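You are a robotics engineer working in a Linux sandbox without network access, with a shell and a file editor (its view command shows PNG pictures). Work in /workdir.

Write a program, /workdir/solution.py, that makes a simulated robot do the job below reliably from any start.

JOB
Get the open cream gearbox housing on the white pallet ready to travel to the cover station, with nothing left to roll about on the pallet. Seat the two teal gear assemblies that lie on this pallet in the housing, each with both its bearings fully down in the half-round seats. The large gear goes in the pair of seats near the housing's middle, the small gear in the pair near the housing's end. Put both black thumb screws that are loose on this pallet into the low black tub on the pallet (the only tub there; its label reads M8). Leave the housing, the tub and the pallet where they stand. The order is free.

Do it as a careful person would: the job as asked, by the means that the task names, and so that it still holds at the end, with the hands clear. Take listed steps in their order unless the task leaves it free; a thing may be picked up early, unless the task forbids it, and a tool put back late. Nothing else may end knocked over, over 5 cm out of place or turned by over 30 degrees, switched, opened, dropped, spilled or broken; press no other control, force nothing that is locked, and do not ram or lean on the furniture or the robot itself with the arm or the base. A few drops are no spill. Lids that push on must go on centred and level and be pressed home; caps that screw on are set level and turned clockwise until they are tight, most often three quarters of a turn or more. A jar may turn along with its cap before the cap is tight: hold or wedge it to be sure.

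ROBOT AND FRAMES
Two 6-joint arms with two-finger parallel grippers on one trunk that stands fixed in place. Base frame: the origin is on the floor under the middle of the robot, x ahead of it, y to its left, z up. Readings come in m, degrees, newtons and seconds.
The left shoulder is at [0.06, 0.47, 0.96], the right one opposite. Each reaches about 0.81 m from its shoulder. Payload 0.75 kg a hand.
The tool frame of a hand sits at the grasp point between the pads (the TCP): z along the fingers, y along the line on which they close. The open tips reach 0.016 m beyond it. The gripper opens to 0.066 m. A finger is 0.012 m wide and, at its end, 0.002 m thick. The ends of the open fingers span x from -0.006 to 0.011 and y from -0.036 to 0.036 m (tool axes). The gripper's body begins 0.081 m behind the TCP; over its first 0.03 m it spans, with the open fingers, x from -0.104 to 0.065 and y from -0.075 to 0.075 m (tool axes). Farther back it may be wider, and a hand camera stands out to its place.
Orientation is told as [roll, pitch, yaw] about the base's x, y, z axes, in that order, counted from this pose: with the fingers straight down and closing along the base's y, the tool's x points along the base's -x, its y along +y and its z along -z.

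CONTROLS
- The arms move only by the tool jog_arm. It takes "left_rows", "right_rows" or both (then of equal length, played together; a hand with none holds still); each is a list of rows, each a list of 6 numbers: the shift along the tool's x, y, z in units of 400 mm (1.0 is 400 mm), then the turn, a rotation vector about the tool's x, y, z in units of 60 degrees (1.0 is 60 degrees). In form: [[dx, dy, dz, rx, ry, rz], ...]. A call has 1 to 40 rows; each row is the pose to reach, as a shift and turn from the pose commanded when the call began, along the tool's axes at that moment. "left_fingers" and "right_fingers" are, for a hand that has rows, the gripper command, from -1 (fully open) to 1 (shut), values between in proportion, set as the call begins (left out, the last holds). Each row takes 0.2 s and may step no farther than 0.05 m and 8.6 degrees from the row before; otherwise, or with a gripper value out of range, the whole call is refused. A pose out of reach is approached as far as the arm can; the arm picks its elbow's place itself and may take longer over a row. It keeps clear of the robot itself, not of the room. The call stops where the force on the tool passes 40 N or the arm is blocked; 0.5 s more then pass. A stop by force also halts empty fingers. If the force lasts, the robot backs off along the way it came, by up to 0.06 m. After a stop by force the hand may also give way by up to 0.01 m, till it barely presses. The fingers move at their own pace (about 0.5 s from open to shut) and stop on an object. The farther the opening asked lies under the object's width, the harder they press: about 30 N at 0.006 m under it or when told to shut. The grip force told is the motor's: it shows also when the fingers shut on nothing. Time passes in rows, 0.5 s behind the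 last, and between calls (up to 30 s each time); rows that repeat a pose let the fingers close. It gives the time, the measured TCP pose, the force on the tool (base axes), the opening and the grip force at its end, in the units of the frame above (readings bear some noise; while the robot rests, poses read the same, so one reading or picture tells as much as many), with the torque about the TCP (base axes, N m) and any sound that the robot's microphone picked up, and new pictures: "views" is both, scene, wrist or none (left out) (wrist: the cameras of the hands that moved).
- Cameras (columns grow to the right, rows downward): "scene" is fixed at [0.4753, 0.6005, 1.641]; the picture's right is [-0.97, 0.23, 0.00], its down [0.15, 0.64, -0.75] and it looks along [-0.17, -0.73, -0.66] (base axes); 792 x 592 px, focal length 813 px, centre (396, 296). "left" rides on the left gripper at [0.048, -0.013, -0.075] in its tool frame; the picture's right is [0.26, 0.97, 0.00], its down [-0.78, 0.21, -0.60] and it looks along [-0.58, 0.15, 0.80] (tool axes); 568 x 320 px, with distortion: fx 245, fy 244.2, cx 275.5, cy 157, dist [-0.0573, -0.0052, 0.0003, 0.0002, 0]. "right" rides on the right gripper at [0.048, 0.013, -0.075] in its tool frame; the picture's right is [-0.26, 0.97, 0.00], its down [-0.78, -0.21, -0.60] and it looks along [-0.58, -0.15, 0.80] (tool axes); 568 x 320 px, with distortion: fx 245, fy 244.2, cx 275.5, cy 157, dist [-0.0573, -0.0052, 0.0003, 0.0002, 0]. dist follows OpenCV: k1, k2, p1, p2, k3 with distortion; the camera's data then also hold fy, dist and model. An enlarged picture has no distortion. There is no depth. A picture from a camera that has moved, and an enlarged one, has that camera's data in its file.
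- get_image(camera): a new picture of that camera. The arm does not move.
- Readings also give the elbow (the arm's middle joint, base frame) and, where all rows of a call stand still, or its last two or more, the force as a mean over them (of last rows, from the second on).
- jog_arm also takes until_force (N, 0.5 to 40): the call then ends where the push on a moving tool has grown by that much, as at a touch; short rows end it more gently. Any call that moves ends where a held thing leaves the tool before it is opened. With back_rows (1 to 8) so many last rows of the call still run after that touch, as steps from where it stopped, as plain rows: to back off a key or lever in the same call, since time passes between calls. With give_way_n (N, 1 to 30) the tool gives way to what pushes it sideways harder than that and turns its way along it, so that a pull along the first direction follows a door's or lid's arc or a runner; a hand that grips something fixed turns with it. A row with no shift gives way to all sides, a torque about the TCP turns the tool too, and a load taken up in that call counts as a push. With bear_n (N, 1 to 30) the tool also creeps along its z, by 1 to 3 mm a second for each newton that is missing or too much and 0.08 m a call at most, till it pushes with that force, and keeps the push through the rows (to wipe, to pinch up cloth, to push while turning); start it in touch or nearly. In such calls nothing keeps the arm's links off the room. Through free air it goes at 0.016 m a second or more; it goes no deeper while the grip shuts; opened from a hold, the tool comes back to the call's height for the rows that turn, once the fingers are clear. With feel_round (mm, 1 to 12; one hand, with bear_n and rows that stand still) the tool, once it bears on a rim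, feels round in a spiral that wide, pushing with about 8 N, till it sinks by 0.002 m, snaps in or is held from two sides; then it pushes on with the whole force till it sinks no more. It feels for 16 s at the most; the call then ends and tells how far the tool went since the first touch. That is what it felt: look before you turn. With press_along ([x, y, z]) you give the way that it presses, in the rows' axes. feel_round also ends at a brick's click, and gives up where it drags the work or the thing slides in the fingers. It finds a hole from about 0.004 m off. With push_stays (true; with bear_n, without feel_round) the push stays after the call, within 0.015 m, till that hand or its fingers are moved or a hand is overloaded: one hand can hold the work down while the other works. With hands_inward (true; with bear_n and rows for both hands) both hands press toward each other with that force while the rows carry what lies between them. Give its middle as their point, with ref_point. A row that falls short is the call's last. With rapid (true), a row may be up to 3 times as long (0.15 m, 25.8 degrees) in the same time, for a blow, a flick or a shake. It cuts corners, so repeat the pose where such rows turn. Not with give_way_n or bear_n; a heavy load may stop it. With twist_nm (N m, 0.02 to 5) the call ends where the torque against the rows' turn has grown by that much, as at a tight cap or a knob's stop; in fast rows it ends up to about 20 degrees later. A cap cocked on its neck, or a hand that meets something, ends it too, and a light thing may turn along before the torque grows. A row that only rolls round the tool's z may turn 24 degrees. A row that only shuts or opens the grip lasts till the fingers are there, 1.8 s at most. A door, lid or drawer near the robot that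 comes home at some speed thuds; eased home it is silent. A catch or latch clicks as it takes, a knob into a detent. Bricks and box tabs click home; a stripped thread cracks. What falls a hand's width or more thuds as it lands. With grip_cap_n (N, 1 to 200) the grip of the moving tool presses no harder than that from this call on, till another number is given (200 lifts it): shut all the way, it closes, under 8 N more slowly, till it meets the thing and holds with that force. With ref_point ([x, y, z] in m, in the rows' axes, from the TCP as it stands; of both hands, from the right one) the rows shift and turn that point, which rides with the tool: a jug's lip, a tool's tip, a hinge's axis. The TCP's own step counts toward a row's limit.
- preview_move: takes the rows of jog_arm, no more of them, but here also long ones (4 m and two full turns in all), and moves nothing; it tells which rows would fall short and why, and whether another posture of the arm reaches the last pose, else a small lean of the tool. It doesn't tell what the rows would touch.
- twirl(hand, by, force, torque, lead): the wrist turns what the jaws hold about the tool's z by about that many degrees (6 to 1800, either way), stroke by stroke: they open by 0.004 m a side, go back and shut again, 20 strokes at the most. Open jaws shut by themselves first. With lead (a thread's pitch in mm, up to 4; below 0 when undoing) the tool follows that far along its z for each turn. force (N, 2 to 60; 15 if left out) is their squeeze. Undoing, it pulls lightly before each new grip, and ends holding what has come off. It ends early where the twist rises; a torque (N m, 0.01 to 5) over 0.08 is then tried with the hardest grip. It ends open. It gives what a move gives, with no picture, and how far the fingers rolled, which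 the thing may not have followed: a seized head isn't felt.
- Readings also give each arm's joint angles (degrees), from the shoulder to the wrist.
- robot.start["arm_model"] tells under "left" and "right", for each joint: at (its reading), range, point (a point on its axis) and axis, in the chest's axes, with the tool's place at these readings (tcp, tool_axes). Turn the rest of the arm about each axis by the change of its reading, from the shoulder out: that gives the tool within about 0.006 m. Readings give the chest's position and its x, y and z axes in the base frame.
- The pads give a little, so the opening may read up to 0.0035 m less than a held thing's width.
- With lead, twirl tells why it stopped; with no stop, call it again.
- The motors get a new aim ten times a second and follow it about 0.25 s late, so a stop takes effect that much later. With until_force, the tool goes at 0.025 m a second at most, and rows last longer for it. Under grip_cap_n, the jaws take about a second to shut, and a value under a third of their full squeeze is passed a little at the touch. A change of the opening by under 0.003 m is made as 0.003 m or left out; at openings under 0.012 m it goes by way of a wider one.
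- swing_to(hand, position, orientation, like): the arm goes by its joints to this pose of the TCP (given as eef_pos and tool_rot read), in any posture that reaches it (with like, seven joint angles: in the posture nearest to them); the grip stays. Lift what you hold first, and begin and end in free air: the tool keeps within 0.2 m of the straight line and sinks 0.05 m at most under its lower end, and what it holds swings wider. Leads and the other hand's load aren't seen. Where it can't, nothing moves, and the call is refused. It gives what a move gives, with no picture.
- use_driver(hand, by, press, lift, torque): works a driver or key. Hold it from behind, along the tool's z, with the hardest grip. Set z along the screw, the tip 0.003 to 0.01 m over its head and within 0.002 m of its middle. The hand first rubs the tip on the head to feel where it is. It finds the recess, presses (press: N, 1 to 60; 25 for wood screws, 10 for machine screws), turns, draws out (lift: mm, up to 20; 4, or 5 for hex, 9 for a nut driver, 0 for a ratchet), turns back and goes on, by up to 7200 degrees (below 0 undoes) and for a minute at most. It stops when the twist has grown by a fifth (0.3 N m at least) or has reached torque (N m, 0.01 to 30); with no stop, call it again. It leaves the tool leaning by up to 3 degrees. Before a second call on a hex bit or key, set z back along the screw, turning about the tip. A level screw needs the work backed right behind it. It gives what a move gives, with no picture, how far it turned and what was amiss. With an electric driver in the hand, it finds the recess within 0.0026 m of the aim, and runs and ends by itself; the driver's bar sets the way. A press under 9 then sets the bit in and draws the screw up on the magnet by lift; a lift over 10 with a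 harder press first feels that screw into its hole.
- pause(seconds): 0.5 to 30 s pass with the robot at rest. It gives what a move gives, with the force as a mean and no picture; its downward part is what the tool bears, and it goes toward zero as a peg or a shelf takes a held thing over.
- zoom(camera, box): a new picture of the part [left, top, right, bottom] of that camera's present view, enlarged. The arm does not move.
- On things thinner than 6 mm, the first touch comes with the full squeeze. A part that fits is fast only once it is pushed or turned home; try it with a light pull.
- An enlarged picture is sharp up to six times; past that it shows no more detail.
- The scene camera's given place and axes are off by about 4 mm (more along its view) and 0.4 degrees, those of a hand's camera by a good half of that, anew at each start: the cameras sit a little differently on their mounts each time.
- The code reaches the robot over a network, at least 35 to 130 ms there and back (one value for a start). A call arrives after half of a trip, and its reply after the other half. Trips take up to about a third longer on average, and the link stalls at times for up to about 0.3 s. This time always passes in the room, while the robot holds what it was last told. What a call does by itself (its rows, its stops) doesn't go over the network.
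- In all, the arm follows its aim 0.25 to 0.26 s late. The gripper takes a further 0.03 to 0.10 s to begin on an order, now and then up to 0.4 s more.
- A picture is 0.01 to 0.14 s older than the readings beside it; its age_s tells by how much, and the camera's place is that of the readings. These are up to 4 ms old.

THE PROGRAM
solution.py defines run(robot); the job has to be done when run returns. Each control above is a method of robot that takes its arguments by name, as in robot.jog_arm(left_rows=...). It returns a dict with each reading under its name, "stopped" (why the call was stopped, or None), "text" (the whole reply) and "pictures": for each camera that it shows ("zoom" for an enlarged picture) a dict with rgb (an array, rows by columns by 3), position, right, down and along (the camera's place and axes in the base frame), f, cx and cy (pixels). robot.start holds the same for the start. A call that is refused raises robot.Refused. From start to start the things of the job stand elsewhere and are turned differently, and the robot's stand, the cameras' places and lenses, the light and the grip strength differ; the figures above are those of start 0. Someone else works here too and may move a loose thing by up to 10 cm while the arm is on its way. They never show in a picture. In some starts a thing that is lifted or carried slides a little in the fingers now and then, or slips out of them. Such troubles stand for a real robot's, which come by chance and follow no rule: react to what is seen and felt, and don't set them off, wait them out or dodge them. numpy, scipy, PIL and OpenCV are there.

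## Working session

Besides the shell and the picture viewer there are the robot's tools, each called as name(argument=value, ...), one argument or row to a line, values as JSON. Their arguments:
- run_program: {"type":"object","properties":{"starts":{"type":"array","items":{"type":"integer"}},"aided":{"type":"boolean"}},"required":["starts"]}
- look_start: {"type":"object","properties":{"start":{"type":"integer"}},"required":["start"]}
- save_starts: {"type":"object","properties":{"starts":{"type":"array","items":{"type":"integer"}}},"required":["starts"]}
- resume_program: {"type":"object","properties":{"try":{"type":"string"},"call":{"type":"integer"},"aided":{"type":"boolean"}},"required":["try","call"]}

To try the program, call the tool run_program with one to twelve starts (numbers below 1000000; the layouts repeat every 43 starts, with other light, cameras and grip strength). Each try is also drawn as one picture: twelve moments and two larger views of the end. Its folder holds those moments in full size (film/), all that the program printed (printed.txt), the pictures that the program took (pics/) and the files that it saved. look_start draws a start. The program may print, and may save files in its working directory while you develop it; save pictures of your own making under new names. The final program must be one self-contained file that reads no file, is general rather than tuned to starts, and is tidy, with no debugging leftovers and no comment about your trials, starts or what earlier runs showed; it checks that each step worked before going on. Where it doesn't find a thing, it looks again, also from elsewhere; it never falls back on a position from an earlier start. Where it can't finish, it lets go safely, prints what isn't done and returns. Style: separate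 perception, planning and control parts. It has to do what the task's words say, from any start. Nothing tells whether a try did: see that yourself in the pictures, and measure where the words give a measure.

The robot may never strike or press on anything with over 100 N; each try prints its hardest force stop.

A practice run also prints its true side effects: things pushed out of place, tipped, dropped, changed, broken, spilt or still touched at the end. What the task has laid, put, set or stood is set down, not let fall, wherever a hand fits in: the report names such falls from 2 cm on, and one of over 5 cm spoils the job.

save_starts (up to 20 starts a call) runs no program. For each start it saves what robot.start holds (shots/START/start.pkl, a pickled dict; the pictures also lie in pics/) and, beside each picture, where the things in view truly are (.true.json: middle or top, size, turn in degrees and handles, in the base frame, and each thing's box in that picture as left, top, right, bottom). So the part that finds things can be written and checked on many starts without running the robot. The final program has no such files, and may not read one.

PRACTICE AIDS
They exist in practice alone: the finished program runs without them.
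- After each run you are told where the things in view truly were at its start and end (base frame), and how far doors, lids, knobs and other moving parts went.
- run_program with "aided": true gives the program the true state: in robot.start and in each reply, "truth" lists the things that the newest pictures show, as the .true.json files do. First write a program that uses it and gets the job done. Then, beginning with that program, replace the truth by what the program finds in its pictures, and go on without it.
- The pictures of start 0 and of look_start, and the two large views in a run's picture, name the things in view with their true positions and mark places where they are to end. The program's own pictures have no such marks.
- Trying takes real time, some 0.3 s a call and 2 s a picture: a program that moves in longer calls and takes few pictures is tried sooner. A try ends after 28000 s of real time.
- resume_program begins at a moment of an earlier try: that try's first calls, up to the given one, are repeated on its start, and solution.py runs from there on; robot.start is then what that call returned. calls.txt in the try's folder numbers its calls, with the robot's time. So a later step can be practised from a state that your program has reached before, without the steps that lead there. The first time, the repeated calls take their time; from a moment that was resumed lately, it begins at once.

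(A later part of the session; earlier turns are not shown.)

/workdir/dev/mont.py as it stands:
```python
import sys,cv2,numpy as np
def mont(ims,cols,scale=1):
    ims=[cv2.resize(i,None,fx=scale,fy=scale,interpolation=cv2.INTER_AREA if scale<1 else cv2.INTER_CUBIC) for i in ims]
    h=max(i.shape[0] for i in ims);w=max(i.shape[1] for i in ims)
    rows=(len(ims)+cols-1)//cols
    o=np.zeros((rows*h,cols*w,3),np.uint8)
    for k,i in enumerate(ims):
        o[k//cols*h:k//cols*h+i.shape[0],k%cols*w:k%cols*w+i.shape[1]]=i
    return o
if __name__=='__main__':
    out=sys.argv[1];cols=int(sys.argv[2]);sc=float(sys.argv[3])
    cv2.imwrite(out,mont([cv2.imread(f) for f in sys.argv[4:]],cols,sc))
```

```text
truly, at the start (base frame, m): small gear assembly middle [0.423, 0.128, 0.944], turned 180.0 degrees; near housing's input seat top [0.429, -0.089, 0.974], turned -166.0 degrees; large gear assembly middle [0.573, 0.103, 0.966], turned 180.0 degrees; near housing's output seat top [0.413, -0.025, 0.974], turned -166.0 degrees; thumb screw middle [0.328, 0.115, 0.937], turned 5.0 degrees; parts tub middle [0.594, -0.02, 0.946], turned -98.0 degrees; thumb screw middle [0.293, -0.149, 0.937], turned -164.0 degrees; gearbox housing middle [0.417, -0.039, 0.959], turned -166.0 degrees; input shaft middle [0.427, 0.128, 0.944], turned to -0.0 degrees (shut 0.0, open 360.0); track roller middle [0.31, 0.154, 0.88], turned to 0.0 degrees (shut 0.0, open 360.0); track roller middle [0.31, -0.164, 0.88], turned to 0.0 degrees (shut 0.0, open 360.0); track roller middle [0.31, 0.2, 0.88], turned to 0.0 degrees (shut 0.0, open 360.0); track roller middle [0.31, -0.21, 0.88], turned to 0.0 degrees (shut 0.0, open 360.0); track roller middle [0.31, 0.245, 0.88], turned to 0.0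 degrees (shut 0.0, open 360.0); track roller middle [0.31, -0.255, 0.88], turned to 0.0 degrees (shut 0.0, open 360.0); workpiece pallet middle [0.473, -0.007, 0.907], turned 180.0 degrees
truly, at the end (base frame, m): small gear assembly middle [0.425, -0.098, 0.998], turned -165.0 degrees; near housing's input seat top [0.427, -0.098, 0.974], turned -165.0 degrees; large gear assembly middle [0.41, -0.034, 0.998], turned -165.0 degrees; near housing's output seat top [0.41, -0.034, 0.974], turned -165.0 degrees; thumb screw middle [0.602, -0.007, 0.941], turned -59.0 degrees; parts tub middle [0.594, -0.028, 0.946], turned -98.0 degrees; thumb screw middle [0.622, -0.028, 0.933], turned 142.0 degrees; gearbox cover middle [0.414, -0.718, 1.029], turned -180.0 degrees; track roller middle [0.31, -0.574, 0.88], turned to -0.0 degrees (shut 0.0, open 360.0); track roller middle [0.31, -0.528, 0.88], turned to 0.0 degrees (shut 0.0, open 360.0); track roller middle [0.31, -0.483, 0.88], turned to 0.0 degrees (shut 0.0, open 360.0); gearbox housing middle [0.414, -0.718, 0.959], turned 180.0 degrees; track roller middle [0.31, -0.437, 0.88], turned to 0.0 degrees (shut 0.0, open 360.0); track roller middle [0.31, -0.392, 0.88], turned to 0.0 degrees (shut 0.0, open 360.0); track roller middle [0.31, -0.346, 0.88], turned to 0.0 degrees (shut 0.0, open 360.0); workpiece pallet middle [0.473, -0.728, 0.907], turned 180.0 degrees
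truly, parts that move: input shaft turns from 0 (shut) to 360 (open) degrees: -0 at the start, -15.3 to 95.3 on the way, 95.3 at the end; track roller turns from 0 (shut) to 360 (open) degrees: 0 at the start, -32.4 to 3.8 on the way, -32.4 at the end; track roller turns from 0 (shut) to 360 (open) degrees: 0 at the start, 0 to 0 on the way, 0 at the end; track roller turns from 0 (shut) to 360 (open) degrees: 0 at the start, 0 to 0 on the way, 0 at the end; track roller turns from 0 (shut) to 360 (open) degrees: 0 at the start, 0 to 0 on the way, 0 at the end; track roller turns from 0 (shut) to 360 (open) degrees: 0 at the start, 0 to 0 on the way, 0 at the end; track roller turns from 0 (shut) to 360 (open) degrees: 0 at the start, 0 to 0 on the way, 0 at the end; track roller turns from 0 (shut) to 360 (open) degrees: 0 at the start, 0 to 0 on the way, 0 at the end
Setback: the thumb screw is not where it was.
Both gears are seated, and both screws are in the tub.

start 2018: the program ran to its end; ended at 761 s after 310 calls; force stops 0; side effects: none; picture: runs/040_start2018/film.png
truly, at the start (base frame, m): small gear assembly middle [0.423, 0.128, 0.944], turned 180.0 degrees; near housing's input seat top [0.422, -0.039, 0.974], turned -81.0 degrees; large gear assembly middle [0.573, 0.103, 0.966], turned 180.0 degrees; near housing's output seat top [0.357, -0.049, 0.974], turned -81.0 degrees; thumb screw middle [0.379, 0.069, 0.937], turned -173.0 degrees; parts tub middle [0.587, -0.037, 0.946], turned -171.0 degrees; thumb screw middle [0.399, -0.155, 0.937], turned -9.0 degrees; gearbox housing middle [0.371, -0.047, 0.959], turned -81.0 degrees; input shaft middle [0.427, 0.128, 0.944], turned to -0.0 degrees (shut 0.0,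 open 360.0); track roller middle [0.31, 0.154, 0.88], turned to 0.0 degrees (shut 0.0, open 360.0); track roller middle [0.31, -0.164, 0.88], turned to 0.0 degrees (shut 0.0, open 360.0); track roller middle [0.31, 0.2, 0.88], turned to 0.0 degrees (shut 0.0, open 360.0); track roller middle [0.31, -0.21, 0.88], turned to 0.0 degrees (shut 0.0, open 360.0); track roller middle [0.31, 0.245, 0.88], turned to 0.0 degrees (shut 0.0, open 360.0); track roller middle [0.31, -0.255, 0.88], turned to 0.0 degrees (shut 0.0, open 360.0); workpiece pallet middle [0.473, -0.007, 0.907], turned 180.0 degrees
truly, at the end (base frame, m): small gear assembly middle [0.423, -0.031, 0.998], turned 99.0 degrees; near housing's input seat top [0.423, -0.033, 0.974], turned -81.0 degrees; large gear assembly middle [0.358, -0.041, 0.998], turned 99.0 degrees; near housing's output seat top [0.358, -0.043, 0.974], turned -81.0 degrees; thumb screw middle [0.586, -0.017, 0.941], turned -128.0 degrees; parts tub middle [0.587, -0.031, 0.946], turned -171.0 degrees; thumb screw middle [0.554, -0.042, 0.941], turned -21.0 degrees; gearbox cover middle [0.414, -0.718, 1.029], turned -180.0 degrees; track roller middle [0.31, -0.574, 0.88], turned to -0.0 degrees (shut 0.0, open 360.0); track roller middle [0.31, -0.528, 0.88], turned to 0.0 degrees (shut 0.0, open 360.0); gearbox housing middle [0.414, -0.718, 0.959], turned 180.0 degrees; track roller middle [0.31, -0.483, 0.88], turned to 0.0 degrees (shut 0.0, open 360.0); track roller middle [0.31, -0.437, 0.88], turned to 0.0 degrees (shut 0.0, open 360.0); track roller middle [0.31, -0.392, 0.88], turned to 0.0 degrees (shut 0.0, open 360.0); workpiece pallet middle [0.473, -0.728, 0.907], turned 180.0 degrees; track roller middle [0.31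, -0.346, 0.88], turned to 0.0 degrees (shut 0.0, open 360.0)
truly, parts that move: input shaft turns from 0 (shut) to 360 (open) degrees: -0 at the start, -55.3 to 1.2 on the way, -55.3 at the end; track roller turns from 0 (shut) to 360 (open) degrees: 0 at the start, -0.4 to 25.5 on the way, 25.5 at the end; track roller turns from 0 (shut) to 360 (open) degrees: 0 at the start, 0 to 0 on the way, 0 at the end; track roller turns from 0 (shut) to 360 (open) degrees: 0 at the start, 0 to 0 on the way, 0 at the end; track roller turns from 0 (shut) to 360 (open) degrees: 0 at the start, 0 to 0 on the way, 0 at the end; track roller turns from 0 (shut) to 360 (open) degrees: 0 at the start, 0 to 0 on the way, 0 at the end; track roller turns from 0 (shut) to 360 (open) degrees: 0 at the start, 0 to 0 on the way, 0 at the end; track roller turns from 0 (shut) to 360 (open) degrees: 0 at the start, 0 to 0 on the way, 0 at the end
Both gears are seated, and both screws are in the tub.

start 2019: the program ran to its end; ended at 377 s after 163 calls; force stops 0; side effects: none; picture: runs/040_start2019/film.png
truly, at the start (base frame, m): small gear assembly middle [0.423, 0.128, 0.944], turned 180.0 degrees; near housing's input seat top [0.409, -0.15, 0.974], turned -178.0 degrees; large gear assembly middle [0.573, 0.103, 0.966], turned 180.0 degrees; near housing's output seat top [0.407, -0.084, 0.974], turned -178.0 degrees; thumb screw middle [0.369, 0.058, 0.937], turned 108.0 degrees; parts tub middle [0.554, -0.102, 0.946], turned -102.0 degrees; thumb screw middle [0.306, -0.079, 0.937], turned 0.0 degrees; gearbox housing middle [0.407, -0.098, 0.959], turned -178.0 degrees; input shaft middle [0.427, 0.128, 0.944], turned to -0.0 degrees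 (shut 0.0, open 360.0); track roller middle [0.31, -0.164, 0.88], turned to 0.0 degrees (shut 0.0, open 360.0); track roller middle [0.31, 0.154, 0.88], turned to 0.0 degrees (shut 0.0, open 360.0); track roller middle [0.31, -0.21, 0.88], turned to 0.0 degrees (shut 0.0, open 360.0); track roller middle [0.31, 0.2, 0.88], turned to 0.0 degrees (shut 0.0, open 360.0); track roller middle [0.31, -0.255, 0.88], turned to 0.0 degrees (shut 0.0, open 360.0); track roller middle [0.31, 0.245, 0.88], turned to 0.0 degrees (shut 0.0, open 360.0); track roller middle [0.31, -0.301, 0.88], turned to 0.0 degrees (shut 0.0, open 360.0)
truly, at the end (base frame, m): small gear assembly middle [0.408, -0.148, 0.998], turned -178.0 degrees; near housing's input seat top [0.408, -0.148, 0.974], turned -178.0 degrees; large gear assembly middle [0.406, -0.082, 0.998], turned -178.0 degrees; near housing's output seat top [0.406, -0.082, 0.974], turned -178.0 degrees; thumb screw middle [0.567, -0.101, 0.931], turned 18.0 degrees; parts tub middle [0.554, -0.101, 0.946], turned -102.0 degrees; thumb screw middle [0.548, -0.145, 0.941], turned -95.0 degrees; gearbox cover middle [0.414, -0.718, 1.029], turned -180.0 degrees; track roller middle [0.31, -0.574, 0.88], turned to -0.0 degrees (shut 0.0, open 360.0); track roller middle [0.31, -0.528, 0.88], turned to 0.0 degrees (shut 0.0, open 360.0); gearbox housing middle [0.414, -0.718, 0.959], turned 180.0 degrees; track roller middle [0.31, -0.483, 0.88], turned to 0.0 degrees (shut 0.0, open 360.0); track roller middle [0.31, -0.437, 0.88], turned to 0.0 degrees (shut 0.0, open 360.0); track roller middle [0.31, -0.392, 0.88], turned to 0.0 degrees (shut 0.0, open 360.0); workpiece pallet middle [0.473, -0.728, 0.907], turned 180.0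 degrees; track roller middle [0.31, -0.346, 0.88], turned to 0.0 degrees (shut 0.0, open 360.0)
truly, parts that move: input shaft turns from 0 (shut) to 360 (open) degrees: -0 at the start, -0.8 to 50.8 on the way, 50.8 at the end; track roller turns from 0 (shut) to 360 (open) degrees: 0 at the start, 0 to 0 on the way, 0 at the end; track roller turns from 0 (shut) to 360 (open) degrees: 0 at the start, 0 to 2.1 on the way, 2.1 at the end; track roller turns from 0 (shut) to 360 (open) degrees: 0 at the start, 0 to 0 on the way, 0 at the end; track roller turns from 0 (shut) to 360 (open) degrees: 0 at the start, 0 to 0 on the way, 0 at the end; track roller turns from 0 (shut) to 360 (open) degrees: 0 at the start, 0 to 0 on the way, 0 at the end; track roller turns from 0 (shut) to 360 (open) degrees: 0 at the start, 0 to 0 on the way, 0 at the end; track roller turns from 0 (shut) to 360 (open) degrees: 0 at the start, 0 to 0 on the way, 0 at the end
Setback: the thumb screw is not where it was.
Both gears are seated, and both screws are in the tub.

start 2023: the program ran to its end; ended at 350 s after 159 calls; force stops 0; side effects: thumb screw was let fall 3 cm into its place; picture: runs/040_start2023/film.png
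truly, at the start (base frame, m): small gear assembly middle [0.523, 0.127, 0.944], turned 180.0 degrees; near housing's input seat top [0.495, -0.093, 0.974], turned 180.0 degrees; large gear assembly middle [0.673, 0.102, 0.966], turned 180.0 degrees; near housing's output seat top [0.495, -0.027, 0.974], turned 180.0 degrees; thumb screw middle [0.427, 0.107, 0.937], turned 134.0 degrees; parts tub middle [0.677, -0.064, 0.946], turned 100.0 degrees; thumb screw middle [0.392, -0.149, 0.937], turned 13.0 degrees; gearbox housing middle [0.495, -0.041, 0.959], turned 180.0 degrees; track roller middle [0.41, 0.154, 0.88], turned to 0.0 degrees (shut 0.0, open 360.0); track roller middle [0.41, -0.165, 0.88], turned to 0.0 degrees (shut 0.0, open 360.0); track roller middle [0.41, 0.199, 0.88], turned to 0.0 degrees (shut 0.0, open 360.0); track roller middle [0.41, -0.21, 0.88], turned to 0.0 degrees (shut 0.0, open 360.0); input shaft middle [0.527, 0.127, 0.944], turned to -0.0 degrees (shut 0.0, open 360.0); track roller middle [0.41, 0.245, 0.88], turned to 0.0 degrees (shut 0.0, open 360.0); track roller middle [0.41, -0.256, 0.88], turned to 0.0 degrees (shut 0.0, open 360.0); track roller middle [0.41, -0.301, 0.88], turned to 0.0 degrees (shut 0.0, open 360.0)
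truly, at the end (base frame, m): small gear assembly middle [0.495, -0.093, 0.998], turned -180.0 degrees; near housing's input seat top [0.494, -0.093, 0.974], turned -180.0 degrees; large gear assembly middle [0.495, -0.027, 0.998], turned -180.0 degrees; near housing's output seat top [0.494, -0.027, 0.974], turned -180.0 degrees; thumb screw middle [0.684, -0.074, 0.941], turned 128.0 degrees; parts tub middle [0.677, -0.064, 0.946], turned 100.0 degrees; thumb screw middle [0.659, -0.122, 0.931], turned 136.0 degrees; track roller middle [0.41, -0.574, 0.88], turned to -0.0 degrees (shut 0.0, open 360.0); track roller middle [0.41, -0.529, 0.88], turned to 0.0 degrees (shut 0.0, open 360.0); track roller middle [0.41, -0.483, 0.88], turned to 0.0 degrees (shut 0.0, open 360.0); gearbox cover middle [0.514, -0.719, 1.029], turned 180.0 degrees; track roller middle [0.41, -0.438, 0.88], turned to 0.0 degrees (shut 0.0, open 360.0); gearbox housing middle [0.514, -0.719, 0.959], turned 180.0 degrees; track roller middle [0.41, -0.392, 0.88], turned to 0.0 degrees (shut 0.0, open 360.0); track roller middle [0.41, -0.347, 0.88], turned to 0.0 degrees (shut 0.0, open 360.0); track roller middle [0.41, -0.301, 0.88], turned to 0.0 degrees (shut 0.0, open 360.0)
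truly, parts that move: track roller turns from 0 (shut) to 360 (open) degrees: 0 at the start, -0.7 to 0.4 on the way, 0.4 at the end; track roller turns from 0 (shut) to 360 (open) degrees: 0 at the start, 0 to 0 on the way, 0 at the end; track roller turns from 0 (shut) to 360 (open) degrees: 0 at the start, 0 to 0 on the way, 0 at the end; track roller turns from 0 (shut) to 360 (open) degrees: 0 at the start, 0 to 0 on the way, 0 at the end; input shaft turns from 0 (shut) to 360 (open) degrees: -0 at the start, -9.9 to 34.1 on the way, 34.1 at the end; track roller turns from 0 (shut) to 360 (open) degrees: 0 at the start, 0 to 0 on the way, 0 at the end; track roller turns from 0 (shut) to 360 (open) degrees: 0 at the start, 0 to 0 on the way, 0 at the end; track roller turns from 0 (shut) to 360 (open) degrees: 0 at the start, 0 to 0 on the way, 0 at the end
Both gears are seated, and both screws are in the tub.

start 2024: the program ran to its end; ended at 339 s after 158 calls; force stops 0; side effects: thumb screw was let fall 2 cm into its place; thumb screw was let fall 3 cm into its place; picture: runs/040_start2024/film.png
truly, at the start (base frame, m): small gear assembly middle [0.473, 0.177, 0.944], turned 180.0 degrees; near housing's input seat top [0.499, -0.068, 0.974], turned -177.0 degrees; large gear assembly middle [0.623, 0.152, 0.966], turned 180.0 degrees; near housing's output seat top [0.496, -0.002, 0.974], turned -177.0 degrees; thumb screw middle [0.353, 0.105, 0.937], turned -111.0 degrees; parts tub middle [0.642, -0.042, 0.946], turned -94.0 degrees; thumb screw middle [0.35, -0.074, 0.937], turned 162.0 degrees; track roller middle [0.36, -0.115, 0.88], turned to 0.0 degrees (shut 0.0, open 360.0); track roller middle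 [0.36, -0.16, 0.88], turned to 0.0 degrees (shut 0.0, open 360.0); track roller middle [0.36, 0.204, 0.88], turned to 0.0 degrees (shut 0.0, open 360.0); input shaft middle [0.477, 0.177, 0.944], turned to -0.0 degrees (shut 0.0, open 360.0); gearbox housing middle [0.497, -0.016, 0.959], turned -177.0 degrees; track roller middle [0.36, -0.206, 0.88], turned to 0.0 degrees (shut 0.0, open 360.0); track roller middle [0.36, 0.249, 0.88], turned to 0.0 degrees (shut 0.0, open 360.0); track roller middle [0.36, -0.251, 0.88], turned to 0.0 degrees (shut 0.0, open 360.0); track roller middle [0.36, 0.295, 0.88], turned to 0.0 degrees (shut 0.0, open 360.0)
truly, at the end (base frame, m): small gear assembly middle [0.499, -0.07, 0.998], turned -177.0 degrees; near housing's input seat top [0.498, -0.07, 0.974], turned -178.0 degrees; large gear assembly middle [0.494, -0.004, 0.998], turned -177.0 degrees; near housing's output seat top [0.495, -0.004, 0.974], turned -178.0 degrees; thumb screw middle [0.67, -0.067, 0.933], turned -177.0 degrees; parts tub middle [0.642, -0.045, 0.946], turned -94.0 degrees; thumb screw middle [0.611, -0.091, 0.931], turned 156.0 degrees; gearbox cover middle [0.464, -0.669, 1.029], turned 180.0 degrees; track roller middle [0.36, -0.524, 0.88], turned to -0.0 degrees (shut 0.0, open 360.0); track roller middle [0.36, -0.479, 0.88], turned to 0.0 degrees (shut 0.0, open 360.0); gearbox housing middle [0.464, -0.669, 0.959], turned 180.0 degrees; track roller middle [0.36, -0.433, 0.88], turned to 0.0 degrees (shut 0.0, open 360.0); track roller middle [0.36, -0.388, 0.88], turned to 0.0 degrees (shut 0.0, open 360.0); track roller middle [0.36, -0.342, 0.88], turned to 0.0 degrees (shut 0.0, open 360.0); workpiece pallet middle [0.523,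 -0.678, 0.907], turned 180.0 degrees; track roller middle [0.36, -0.297, 0.88], turned to 0.0 degrees (shut 0.0, open 360.0)
truly, parts that move: track roller turns from 0 (shut) to 360 (open) degrees: 0 at the start, 0 to 0 on the way, 0 at the end; track roller turns from 0 (shut) to 360 (open) degrees: 0 at the start, 0 to 0 on the way, 0 at the end; track roller turns from 0 (shut) to 360 (open) degrees: 0 at the start, -8.3 to 0 on the way, -8.3 at the end; input shaft turns from 0 (shut) to 360 (open) degrees: -0 at the start, -11.2 to 53 on the way, 53 at the end; track roller turns from 0 (shut) to 360 (open) degrees: 0 at the start, 0 to 0 on the way, 0 at the end; track roller turns from 0 (shut) to 360 (open) degrees: 0 at the start, 0 to 0 on the way, 0 at the end; track roller turns from 0 (shut) to 360 (open) degrees: 0 at the start, 0 to 0 on the way, 0 at the end; track roller turns from 0 (shut) to 360 (open) degrees: 0 at the start, 0 to 0 on the way, 0 at the end
Both gears are seated, and both screws are in the tub.

start 2031: the program ran to its end; ended at 343 s after 155 calls; force stops 0; side effects: none; picture: runs/040_start2031/film.png
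truly, at the start (base frame, m): small gear assembly middle [0.423, 0.127, 0.944], turned 180.0 degrees; near housing's input seat top [0.396, -0.04, 0.974], turned 1.0 degrees; large gear assembly middle [0.573, 0.102, 0.966], turned 180.0 degrees; near housing's output seat top [0.397, -0.106, 0.974], turned 1.0 degrees; thumb screw middle [0.328, 0.12, 0.937], turned -98.0 degrees; parts tub middle [0.577, -0.087, 0.946], turned 36.0 degrees; thumb screw middle [0.301, -0.049, 0.937], turned 28.0 degrees; gearbox housing middle [0.397, -0.093, 0.959], turned 1.0 degrees; input shaft middle [0.427, 0.127, 0.944], turned to -0.0 degrees (shut 0.0, open 360.0); track roller middle [0.31, 0.154, 0.88], turned to 0.0 degrees (shut 0.0, open 360.0); track roller middle [0.31, -0.165, 0.88], turned to 0.0 degrees (shut 0.0, open 360.0); track roller middle [0.31, 0.199, 0.88], turned to 0.0 degrees (shut 0.0, open 360.0); track roller middle [0.31, -0.21, 0.88], turned to 0.0 degrees (shut 0.0, open 360.0); track roller middle [0.31, 0.245, 0.88], turned to 0.0 degrees (shut 0.0, open 360.0); track roller middle [0.31, -0.256, 0.88], turned to 0.0 degrees (shut 0.0, open 360.0); workpiece pallet middle [0.473, -0.008, 0.907], turned 180.0 degrees
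truly, at the end (base frame, m): small gear assembly middle [0.398, -0.049, 0.998], turned -179.0 degrees; near housing's input seat top [0.397, -0.05, 0.974], turned 1.0 degrees; large gear assembly middle [0.397, -0.115, 0.998], turned -179.0 degrees; thumb screw middle [0.595, -0.064, 0.933], turned -57.0 degrees; parts tub middle [0.565, -0.105, 0.946], turned 38.0 degrees; thumb screw middle [0.562, -0.082, 0.933], turned 158.0 degrees; gearbox cover middle [0.414, -0.719, 1.029], turned 180.0 degrees; track roller middle [0.31, -0.574, 0.88], turned to -0.0 degrees (shut 0.0, open 360.0); track roller middle [0.31, -0.529, 0.88], turned to 0.0 degrees (shut 0.0, open 360.0); gearbox housing middle [0.414, -0.719, 0.959], turned 180.0 degrees; track roller middle [0.31, -0.483, 0.88], turned to 0.0 degrees (shut 0.0, open 360.0); track roller middle [0.31, -0.438, 0.88], turned to 0.0 degrees (shut 0.0, open 360.0); track roller middle [0.31, -0.392, 0.88], turned to 0.0 degrees (shut 0.0, open 360.0); track roller middle [0.31, -0.347, 0.88], turned to 0.0 degrees (shut 0.0, open 360.0); workpiece pallet middle [0.473, -0.728, 0.907], turned 180.0 degrees; track roller middle [0.31, -0.301, 0.88], turned to 0.0 degrees (shut 0.0, open 360.0)
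truly, parts that move: input shaft turns from 0 (shut) to 360 (open) degrees: -0 at the start, -0 to 1.5 on the way, 0.9 at the end; track roller turns from 0 (shut) to 360 (open) degrees: 0 at the start, -33.4 to 0 on the way, -33.3 at the end; track roller turns from 0 (shut) to 360 (open) degrees: 0 at the start, 0 to 0 on the way, 0 at the end; track roller turns from 0 (shut) to 360 (open) degrees: 0 at the start, 0 to 0 on the way, 0 at the end; track roller turns from 0 (shut) to 360 (open) degrees: 0 at the start, 0 to 0 on the way, 0 at the end; track roller turns from 0 (shut) to 360 (open) degrees: 0 at the start, 0 to 0 on the way, 0 at the end; track roller turns from 0 (shut) to 360 (open) degrees: 0 at the start, 0 to 0 on the way, 0 at the end; track roller turns from 0 (shut) to 360 (open) degrees: 0 at the start, 0 to 0 on the way, 0 at the end
Both gears are seated, and both screws are in the tub.

start 2036: the program ran to its end; ended at 315 s after 145 calls; force stops 0; side effects: none; picture: runs/040_start2036/film.png
truly, at the start (base frame, m): small gear assembly middle [0.473, 0.278, 0.944], turned 180.0 degrees; near housing's input seat top [0.445, 0.057, 0.974], turned 180.0 degrees; large gear assembly middle [0.623, 0.253, 0.966], turned 180.0 degrees; near housing's output seat top [0.445, 0.123, 0.974], turned 180.0 degrees; thumb screw middle [0.35, 0.22, 0.937], turned -75.0 degrees; parts tub middle [0.647, 0.047, 0.946], turned -106.0 degrees; thumb screw middle [0.391, -0.022, 0.937], turned 34.0 degrees; gearbox cover middle [0.464, -0.568, 1.029], turned -180.0 degrees; gearbox housing middle [0.464, -0.568, 0.959], turned 180.0 degrees; track roller middle [0.36, -0.424, 0.88], turned to -0.0 degrees (shut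 0.0, open 360.0); gearbox housing middle [0.445, 0.11, 0.959], turned 180.0 degrees; track roller middle [0.36, -0.378, 0.88], turned to 0.0 degrees (shut 0.0, open 360.0); input shaft middle [0.477, 0.278, 0.944], turned to -0.0 degrees (shut 0.0, open 360.0); track roller middle [0.36, 0.304, 0.88], turned to 0.0 degrees (shut 0.0, open 360.0); track roller middle [0.36, -0.333, 0.88], turned to 0.0 degrees (shut 0.0, open 360.0); track roller middle [0.36, 0.35, 0.88], turned to 0.0 degrees (shut 0.0, open 360.0)
truly, at the end (base frame, m): small gear assembly middle [0.444, 0.054, 0.998], turned 180.0 degrees; large gear assembly middle [0.443, 0.12, 0.998], turned 180.0 degrees; thumb screw middle [0.686, 0.073, 0.931], turned -32.0 degrees; parts tub middle [0.643, 0.041, 0.946], turned -105.0 degrees; thumb screw middle [0.654, 0.045, 0.931], turned 24.0 degrees; gearbox cover middle [0.464, -0.568, 1.029], turned -180.0 degrees; gearbox housing middle [0.464, -0.568, 0.959], turned 180.0 degrees; track roller middle [0.36, -0.424, 0.88], turned to -0.0 degrees (shut 0.0, open 360.0); track roller middle [0.36, -0.788, 0.88], turned to 0.0 degrees (shut 0.0, open 360.0); track roller middle [0.36, 0.395, 0.88], turned to 0.0 degrees (shut 0.0, open 360.0); track roller middle [0.36, -0.378, 0.88], turned to 0.0 degrees (shut 0.0, open 360.0); track roller middle [0.36, -0.833, 0.88], turned to 0.0 degrees (shut 0.0, open 360.0); workpiece pallet middle [0.523, -0.578, 0.907], turned 180.0 degrees; track roller middle [0.36, 0.35, 0.88], turned to 0.0 degrees (shut 0.0, open 360.0); track roller middle [0.36, -0.333, 0.88], turned to 0.0 degrees (shut 0.0, open 360.0); track roller middle [0.36, -0.879, 0.88], turned to 0.0 degrees (shut 0.0, open 360.0)
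truly, parts that move: track roller turns from 0 (shut) to 360 (open) degrees: -0 at the start, -0 to -0 on the way, -0 at the end; track roller turns from 0 (shut) to 360 (open) degrees: 0 at the start, 0 to 0 on the way, 0 at the end; input shaft turns from 0 (shut) to 360 (open) degrees: -0 at the start, -0 to 33.1 on the way, 33.1 at the end; track roller turns from 0 (shut) to 360 (open) degrees: 0 at the start, -11.8 to 0 on the way, -11.8 at the end; track roller turns from 0 (shut) to 360 (open) degrees: 0 at the start, 0 to 0 on the way, 0 at the end; track roller turns from 0 (shut) to 360 (open) degrees: 0 at the start, 0 to 0 on the way, 0 at the end; track roller turns from 0 (shut) to 360 (open) degrees: 0 at the start, 0 to 0 on the way, 0 at the end; track roller turns from 0 (shut) to 360 (open) degrees: 0 at the start, 0 to 0 on the way, 0 at the end
Both gears are seated, and both screws are in the tub.

start 2042: the program ran to its end; ended at 428 s after 182 calls; force stops 0; side effects: thumb screw was let fall 3 cm into its place; picture: runs/040_start2042/film.png
truly, at the start (base frame, m): small gear assembly middle [0.473, 0.178, 0.944], turned 180.0 degrees; near housing's input seat top [0.445, -0.043, 0.974], turned 180.0 degrees; large gear assembly middle [0.623, 0.153, 0.966], turned 180.0 degrees; near housing's output seat top [0.445, 0.023, 0.974], turned 180.0 degrees; thumb screw middle [0.386, 0.197, 0.937], turned 106.0 degrees; parts tub middle [0.612, 0.03, 0.946], turned -152.0 degrees; thumb screw middle [0.379, -0.122, 0.937], turned -16.0 degrees; input shaft middle [0.477, 0.178, 0.944], turned to -0.0 degrees (shut 0.0, open 360.0); track roller middle [0.36, -0.478, 0.88], turned to 0.0 degrees (shut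 0.0, open 360.0); track roller middle [0.36, 0.204, 0.88], turned to 0.0 degrees (shut 0.0, open 360.0); track roller middle [0.36, -0.433, 0.88], turned to 0.0 degrees (shut 0.0, open 360.0); gearbox cover middle [0.464, -0.668, 1.029], turned -180.0 degrees; track roller middle [0.36, -0.524, 0.88], turned to -0.0 degrees (shut 0.0, open 360.0); track roller middle [0.36, 0.25, 0.88], turned to 0.0 degrees (shut 0.0, open 360.0); gearbox housing middle [0.445, 0.01, 0.959], turned 180.0 degrees; track roller middle [0.36, -0.387, 0.88], turned to 0.0 degrees (shut 0.0, open 360.0)
truly, at the end (base frame, m): small gear assembly middle [0.443, -0.044, 0.998], turned 179.0 degrees; near housing's input seat top [0.444, -0.044, 0.974], turned 179.0 degrees; large gear assembly middle [0.445, 0.022, 0.998], turned 179.0 degrees; near housing's output seat top [0.445, 0.022, 0.974], turned 179.0 degrees; thumb screw middle [0.56, 0.014, 0.933], turned 44.0 degrees; parts tub middle [0.612, 0.029, 0.946], turned -152.0 degrees; thumb screw middle [0.59, 0.002, 0.931], turned -33.0 degrees; gearbox cover middle [0.464, -0.668, 1.029], turned -180.0 degrees; track roller middle [0.36, -0.524, 0.88], turned to -0.0 degrees (shut 0.0, open 360.0); track roller middle [0.36, -0.478, 0.88], turned to 0.0 degrees (shut 0.0, open 360.0); gearbox housing middle [0.464, -0.668, 0.959], turned 180.0 degrees; track roller middle [0.36, -0.433, 0.88], turned to 0.0 degrees (shut 0.0, open 360.0); track roller middle [0.36, -0.387, 0.88], turned to 0.0 degrees (shut 0.0, open 360.0); track roller middle [0.36, -0.342, 0.88], turned to 0.0 degrees (shut 0.0, open 360.0); workpiece pallet middle [0.523, -0.678, 0.907], turned 180.0 degrees; track roller middle [0.36, -0.296, 0.88],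 turned to 0.0 degrees (shut 0.0, open 360.0)
truly, parts that move: input shaft turns from 0 (shut) to 360 (open) degrees: -0 at the start, -13.3 to 41 on the way, 41 at the end; track roller turns from 0 (shut) to 360 (open) degrees: 0 at the start, 0 to 0 on the way, 0 at the end; track roller turns from 0 (shut) to 360 (open) degrees: 0 at the start, -4.8 to 0 on the way, -4.8 at the end; track roller turns from 0 (shut) to 360 (open) degrees: 0 at the start, 0 to 0 on the way, 0 at the end; track roller turns from 0 (shut) to 360 (open) degrees: -0 at the start, -0 to -0 on the way, -0 at the end; track roller turns from 0 (shut) to 360 (open) degrees: 0 at the start, 0 to 0 on the way, 0 at the end; track roller turns from 0 (shut) to 360 (open) degrees: 0 at the start, 0 to 0 on the way, 0 at the end; track roller turns from 0 (shut) to 360 (open) degrees: 0 at the start, 0 to 0 on the way, 0 at the end
Both gears are seated, and both screws are in the tub.

start 2047: the program ran to its end; ended at 322 s after 148 calls; force stops 0; side effects: none; picture: runs/040_start2047/film.png
truly, at the start (base frame, m): small gear assembly middle [0.473, 0.278, 0.944], turned 180.0 degrees; near housing's input seat top [0.445, 0.057, 0.974], turned 180.0 degrees; large gear assembly middle [0.623, 0.253, 0.966], turned 180.0 degrees; near housing's output seat top [0.445, 0.123, 0.974], turned 180.0 degrees; thumb screw middle [0.365, 0.244, 0.937], turned -2.0 degrees; parts tub middle [0.622, 0.113, 0.946], turned 48.0 degrees; thumb screw middle [0.352, 0.043, 0.937], turned 140.0 degrees; gearbox cover middle [0.464, -0.568, 1.029], turned -180.0 degrees; gearbox housing middle [0.464, -0.568, 0.959], turned 180.0 degrees; input shaft middle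 [0.477, 0.278, 0.944], turned to -0.0 degrees (shut 0.0, open 360.0); track roller middle [0.36, 0.304, 0.88], turned to 0.0 degrees (shut 0.0, open 360.0); track roller middle [0.36, -0.424, 0.88], turned to -0.0 degrees (shut 0.0, open 360.0); track roller middle [0.36, 0.35, 0.88], turned to 0.0 degrees (shut 0.0, open 360.0); track roller middle [0.36, -0.378, 0.88], turned to 0.0 degrees (shut 0.0, open 360.0); track roller middle [0.36, 0.395, 0.88], turned to 0.0 degrees (shut 0.0, open 360.0); gearbox housing middle [0.445, 0.11, 0.959], turned 180.0 degrees
truly, at the end (base frame, m): small gear assembly middle [0.445, 0.056, 0.998], turned -180.0 degrees; large gear assembly middle [0.443, 0.122, 0.998], turned -180.0 degrees; thumb screw middle [0.624, 0.109, 0.931], turned -59.0 degrees; parts tub middle [0.622, 0.111, 0.946], turned 48.0 degrees; thumb screw middle [0.595, 0.106, 0.941], turned -18.0 degrees; gearbox cover middle [0.464, -0.568, 1.029], turned -180.0 degrees; gearbox housing middle [0.464, -0.568, 0.959], turned 180.0 degrees; track roller middle [0.36, -0.424, 0.88], turned to -0.0 degrees (shut 0.0, open 360.0); track roller middle [0.36, 0.395, 0.88], turned to 0.0 degrees (shut 0.0, open 360.0); track roller middle [0.36, -0.788, 0.88], turned to 0.0 degrees (shut 0.0, open 360.0); track roller middle [0.36, -0.378, 0.88], turned to 0.0 degrees (shut 0.0, open 360.0); track roller middle [0.36, 0.35, 0.88], turned to 0.0 degrees (shut 0.0, open 360.0); workpiece pallet middle [0.523, -0.578, 0.907], turned 180.0 degrees; track roller middle [0.36, -0.833, 0.88], turned to 0.0 degrees (shut 0.0, open 360.0); track roller middle [0.36, -0.333, 0.88], turned to 0.0 degrees (shut 0.0, open 360.0); track roller middle [0.36, 0.304, 0.88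], turned to -6.7 degrees (shut 0.0, open 360.0)
truly, parts that move: input shaft turns from 0 (shut) to 360 (open) degrees: -0 at the start, -0.2 to 47.2 on the way, 47.2 at the end; track roller turns from 0 (shut) to 360 (open) degrees: 0 at the start, -6.7 to 0.1 on the way, -6.7 at the end; track roller turns from 0 (shut) to 360 (open) degrees: -0 at the start, -0 to -0 on the way, -0 at the end; track roller turns from 0 (shut) to 360 (open) degrees: 0 at the start, 0 to 0 on the way, 0 at the end; track roller turns from 0 (shut) to 360 (open) degrees: 0 at the start, 0 to 0 on the way, 0 at the end; track roller turns from 0 (shut) to 360 (open) degrees: 0 at the start, 0 to 0 on the way, 0 at the end; track roller turns from 0 (shut) to 360 (open) degrees: 0 at the start, 0 to 0 on the way, 0 at the end; track roller turns from 0 (shut) to 360 (open) degrees: 0 at the start, 0 to 0 on the way, 0 at the end
Both gears are seated, and both screws are in the tub.
```

```bash
cd /workdir && L=""; for d in runs/040_start*; do L="$L $(ls $d/pics/*_zoom.png | tail -1)"; cmp -s $d/solution.py solution.py || echo "differs $d"; done; echo $L; python dev/mont.py /tmp/end12.png 4 0.52 $L; md5sum solution.py
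```

```text
runs/040_start2010/pics/193_zoom.png runs/040_start2012/pics/176_zoom.png runs/040_start2015/pics/257_zoom.png runs/040_start2016/pics/237_zoom.png runs/040_start2018/pics/344_zoom.png runs/040_start2019/pics/194_zoom.png runs/040_start2023/pics/188_zoom.png runs/040_start2024/pics/187_zoom.png runs/040_start2031/pics/184_zoom.png runs/040_start2036/pics/172_zoom.png runs/040_start2042/pics/211_zoom.png runs/040_start2047/pics/174_zoom.png
872bdac97325347461031e00db3fb596  solution.py
```

View /tmp/end12.png

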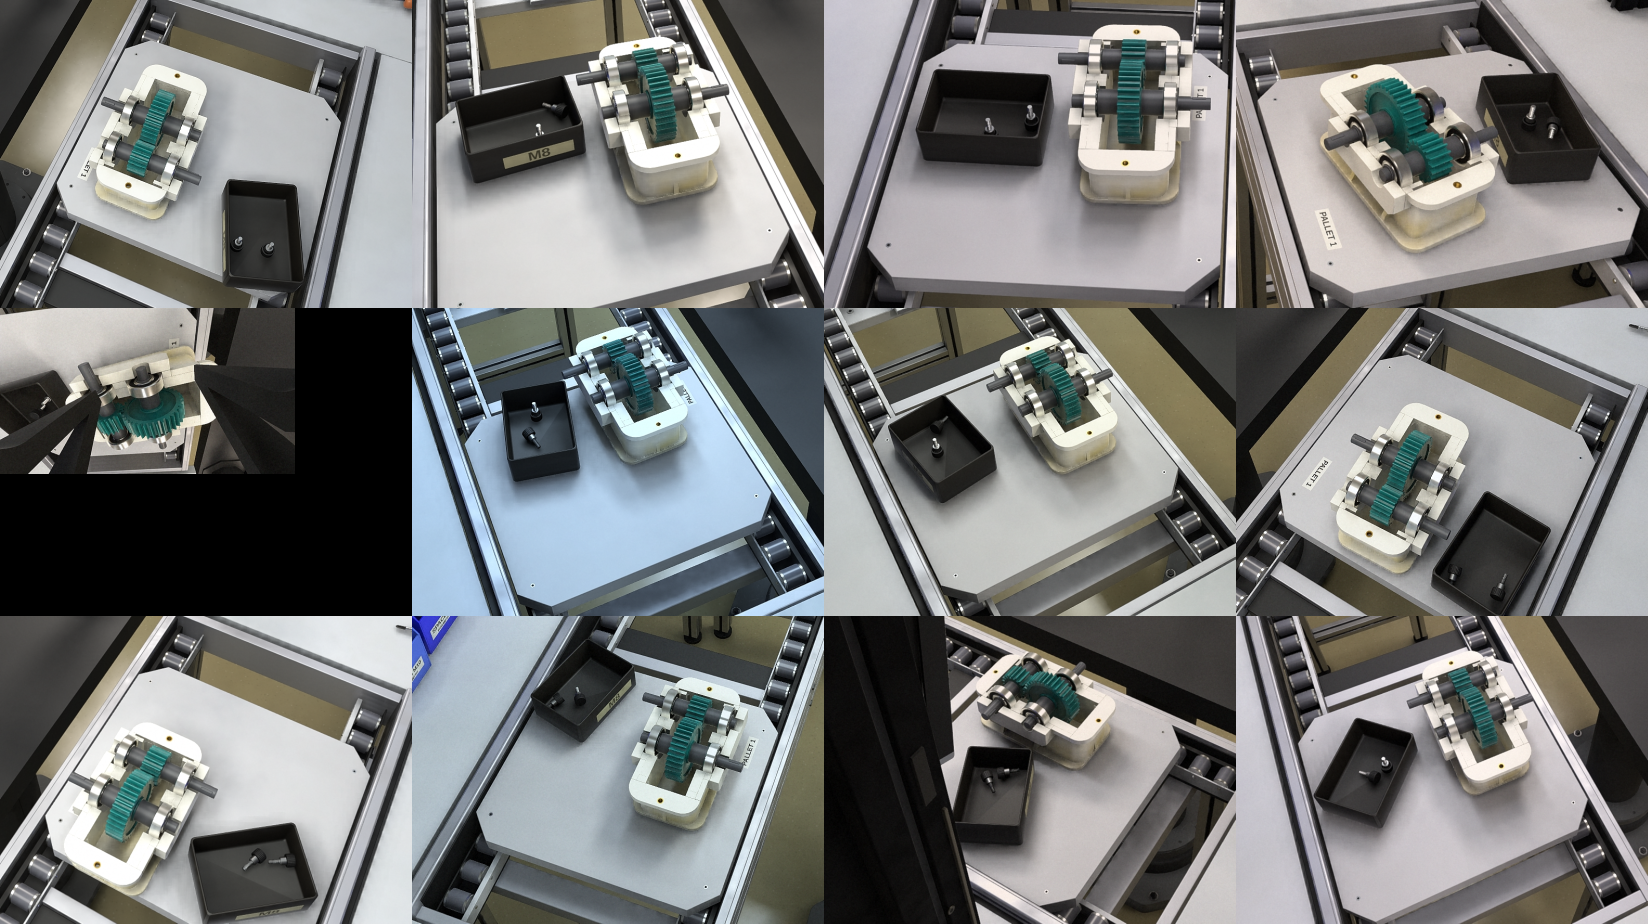

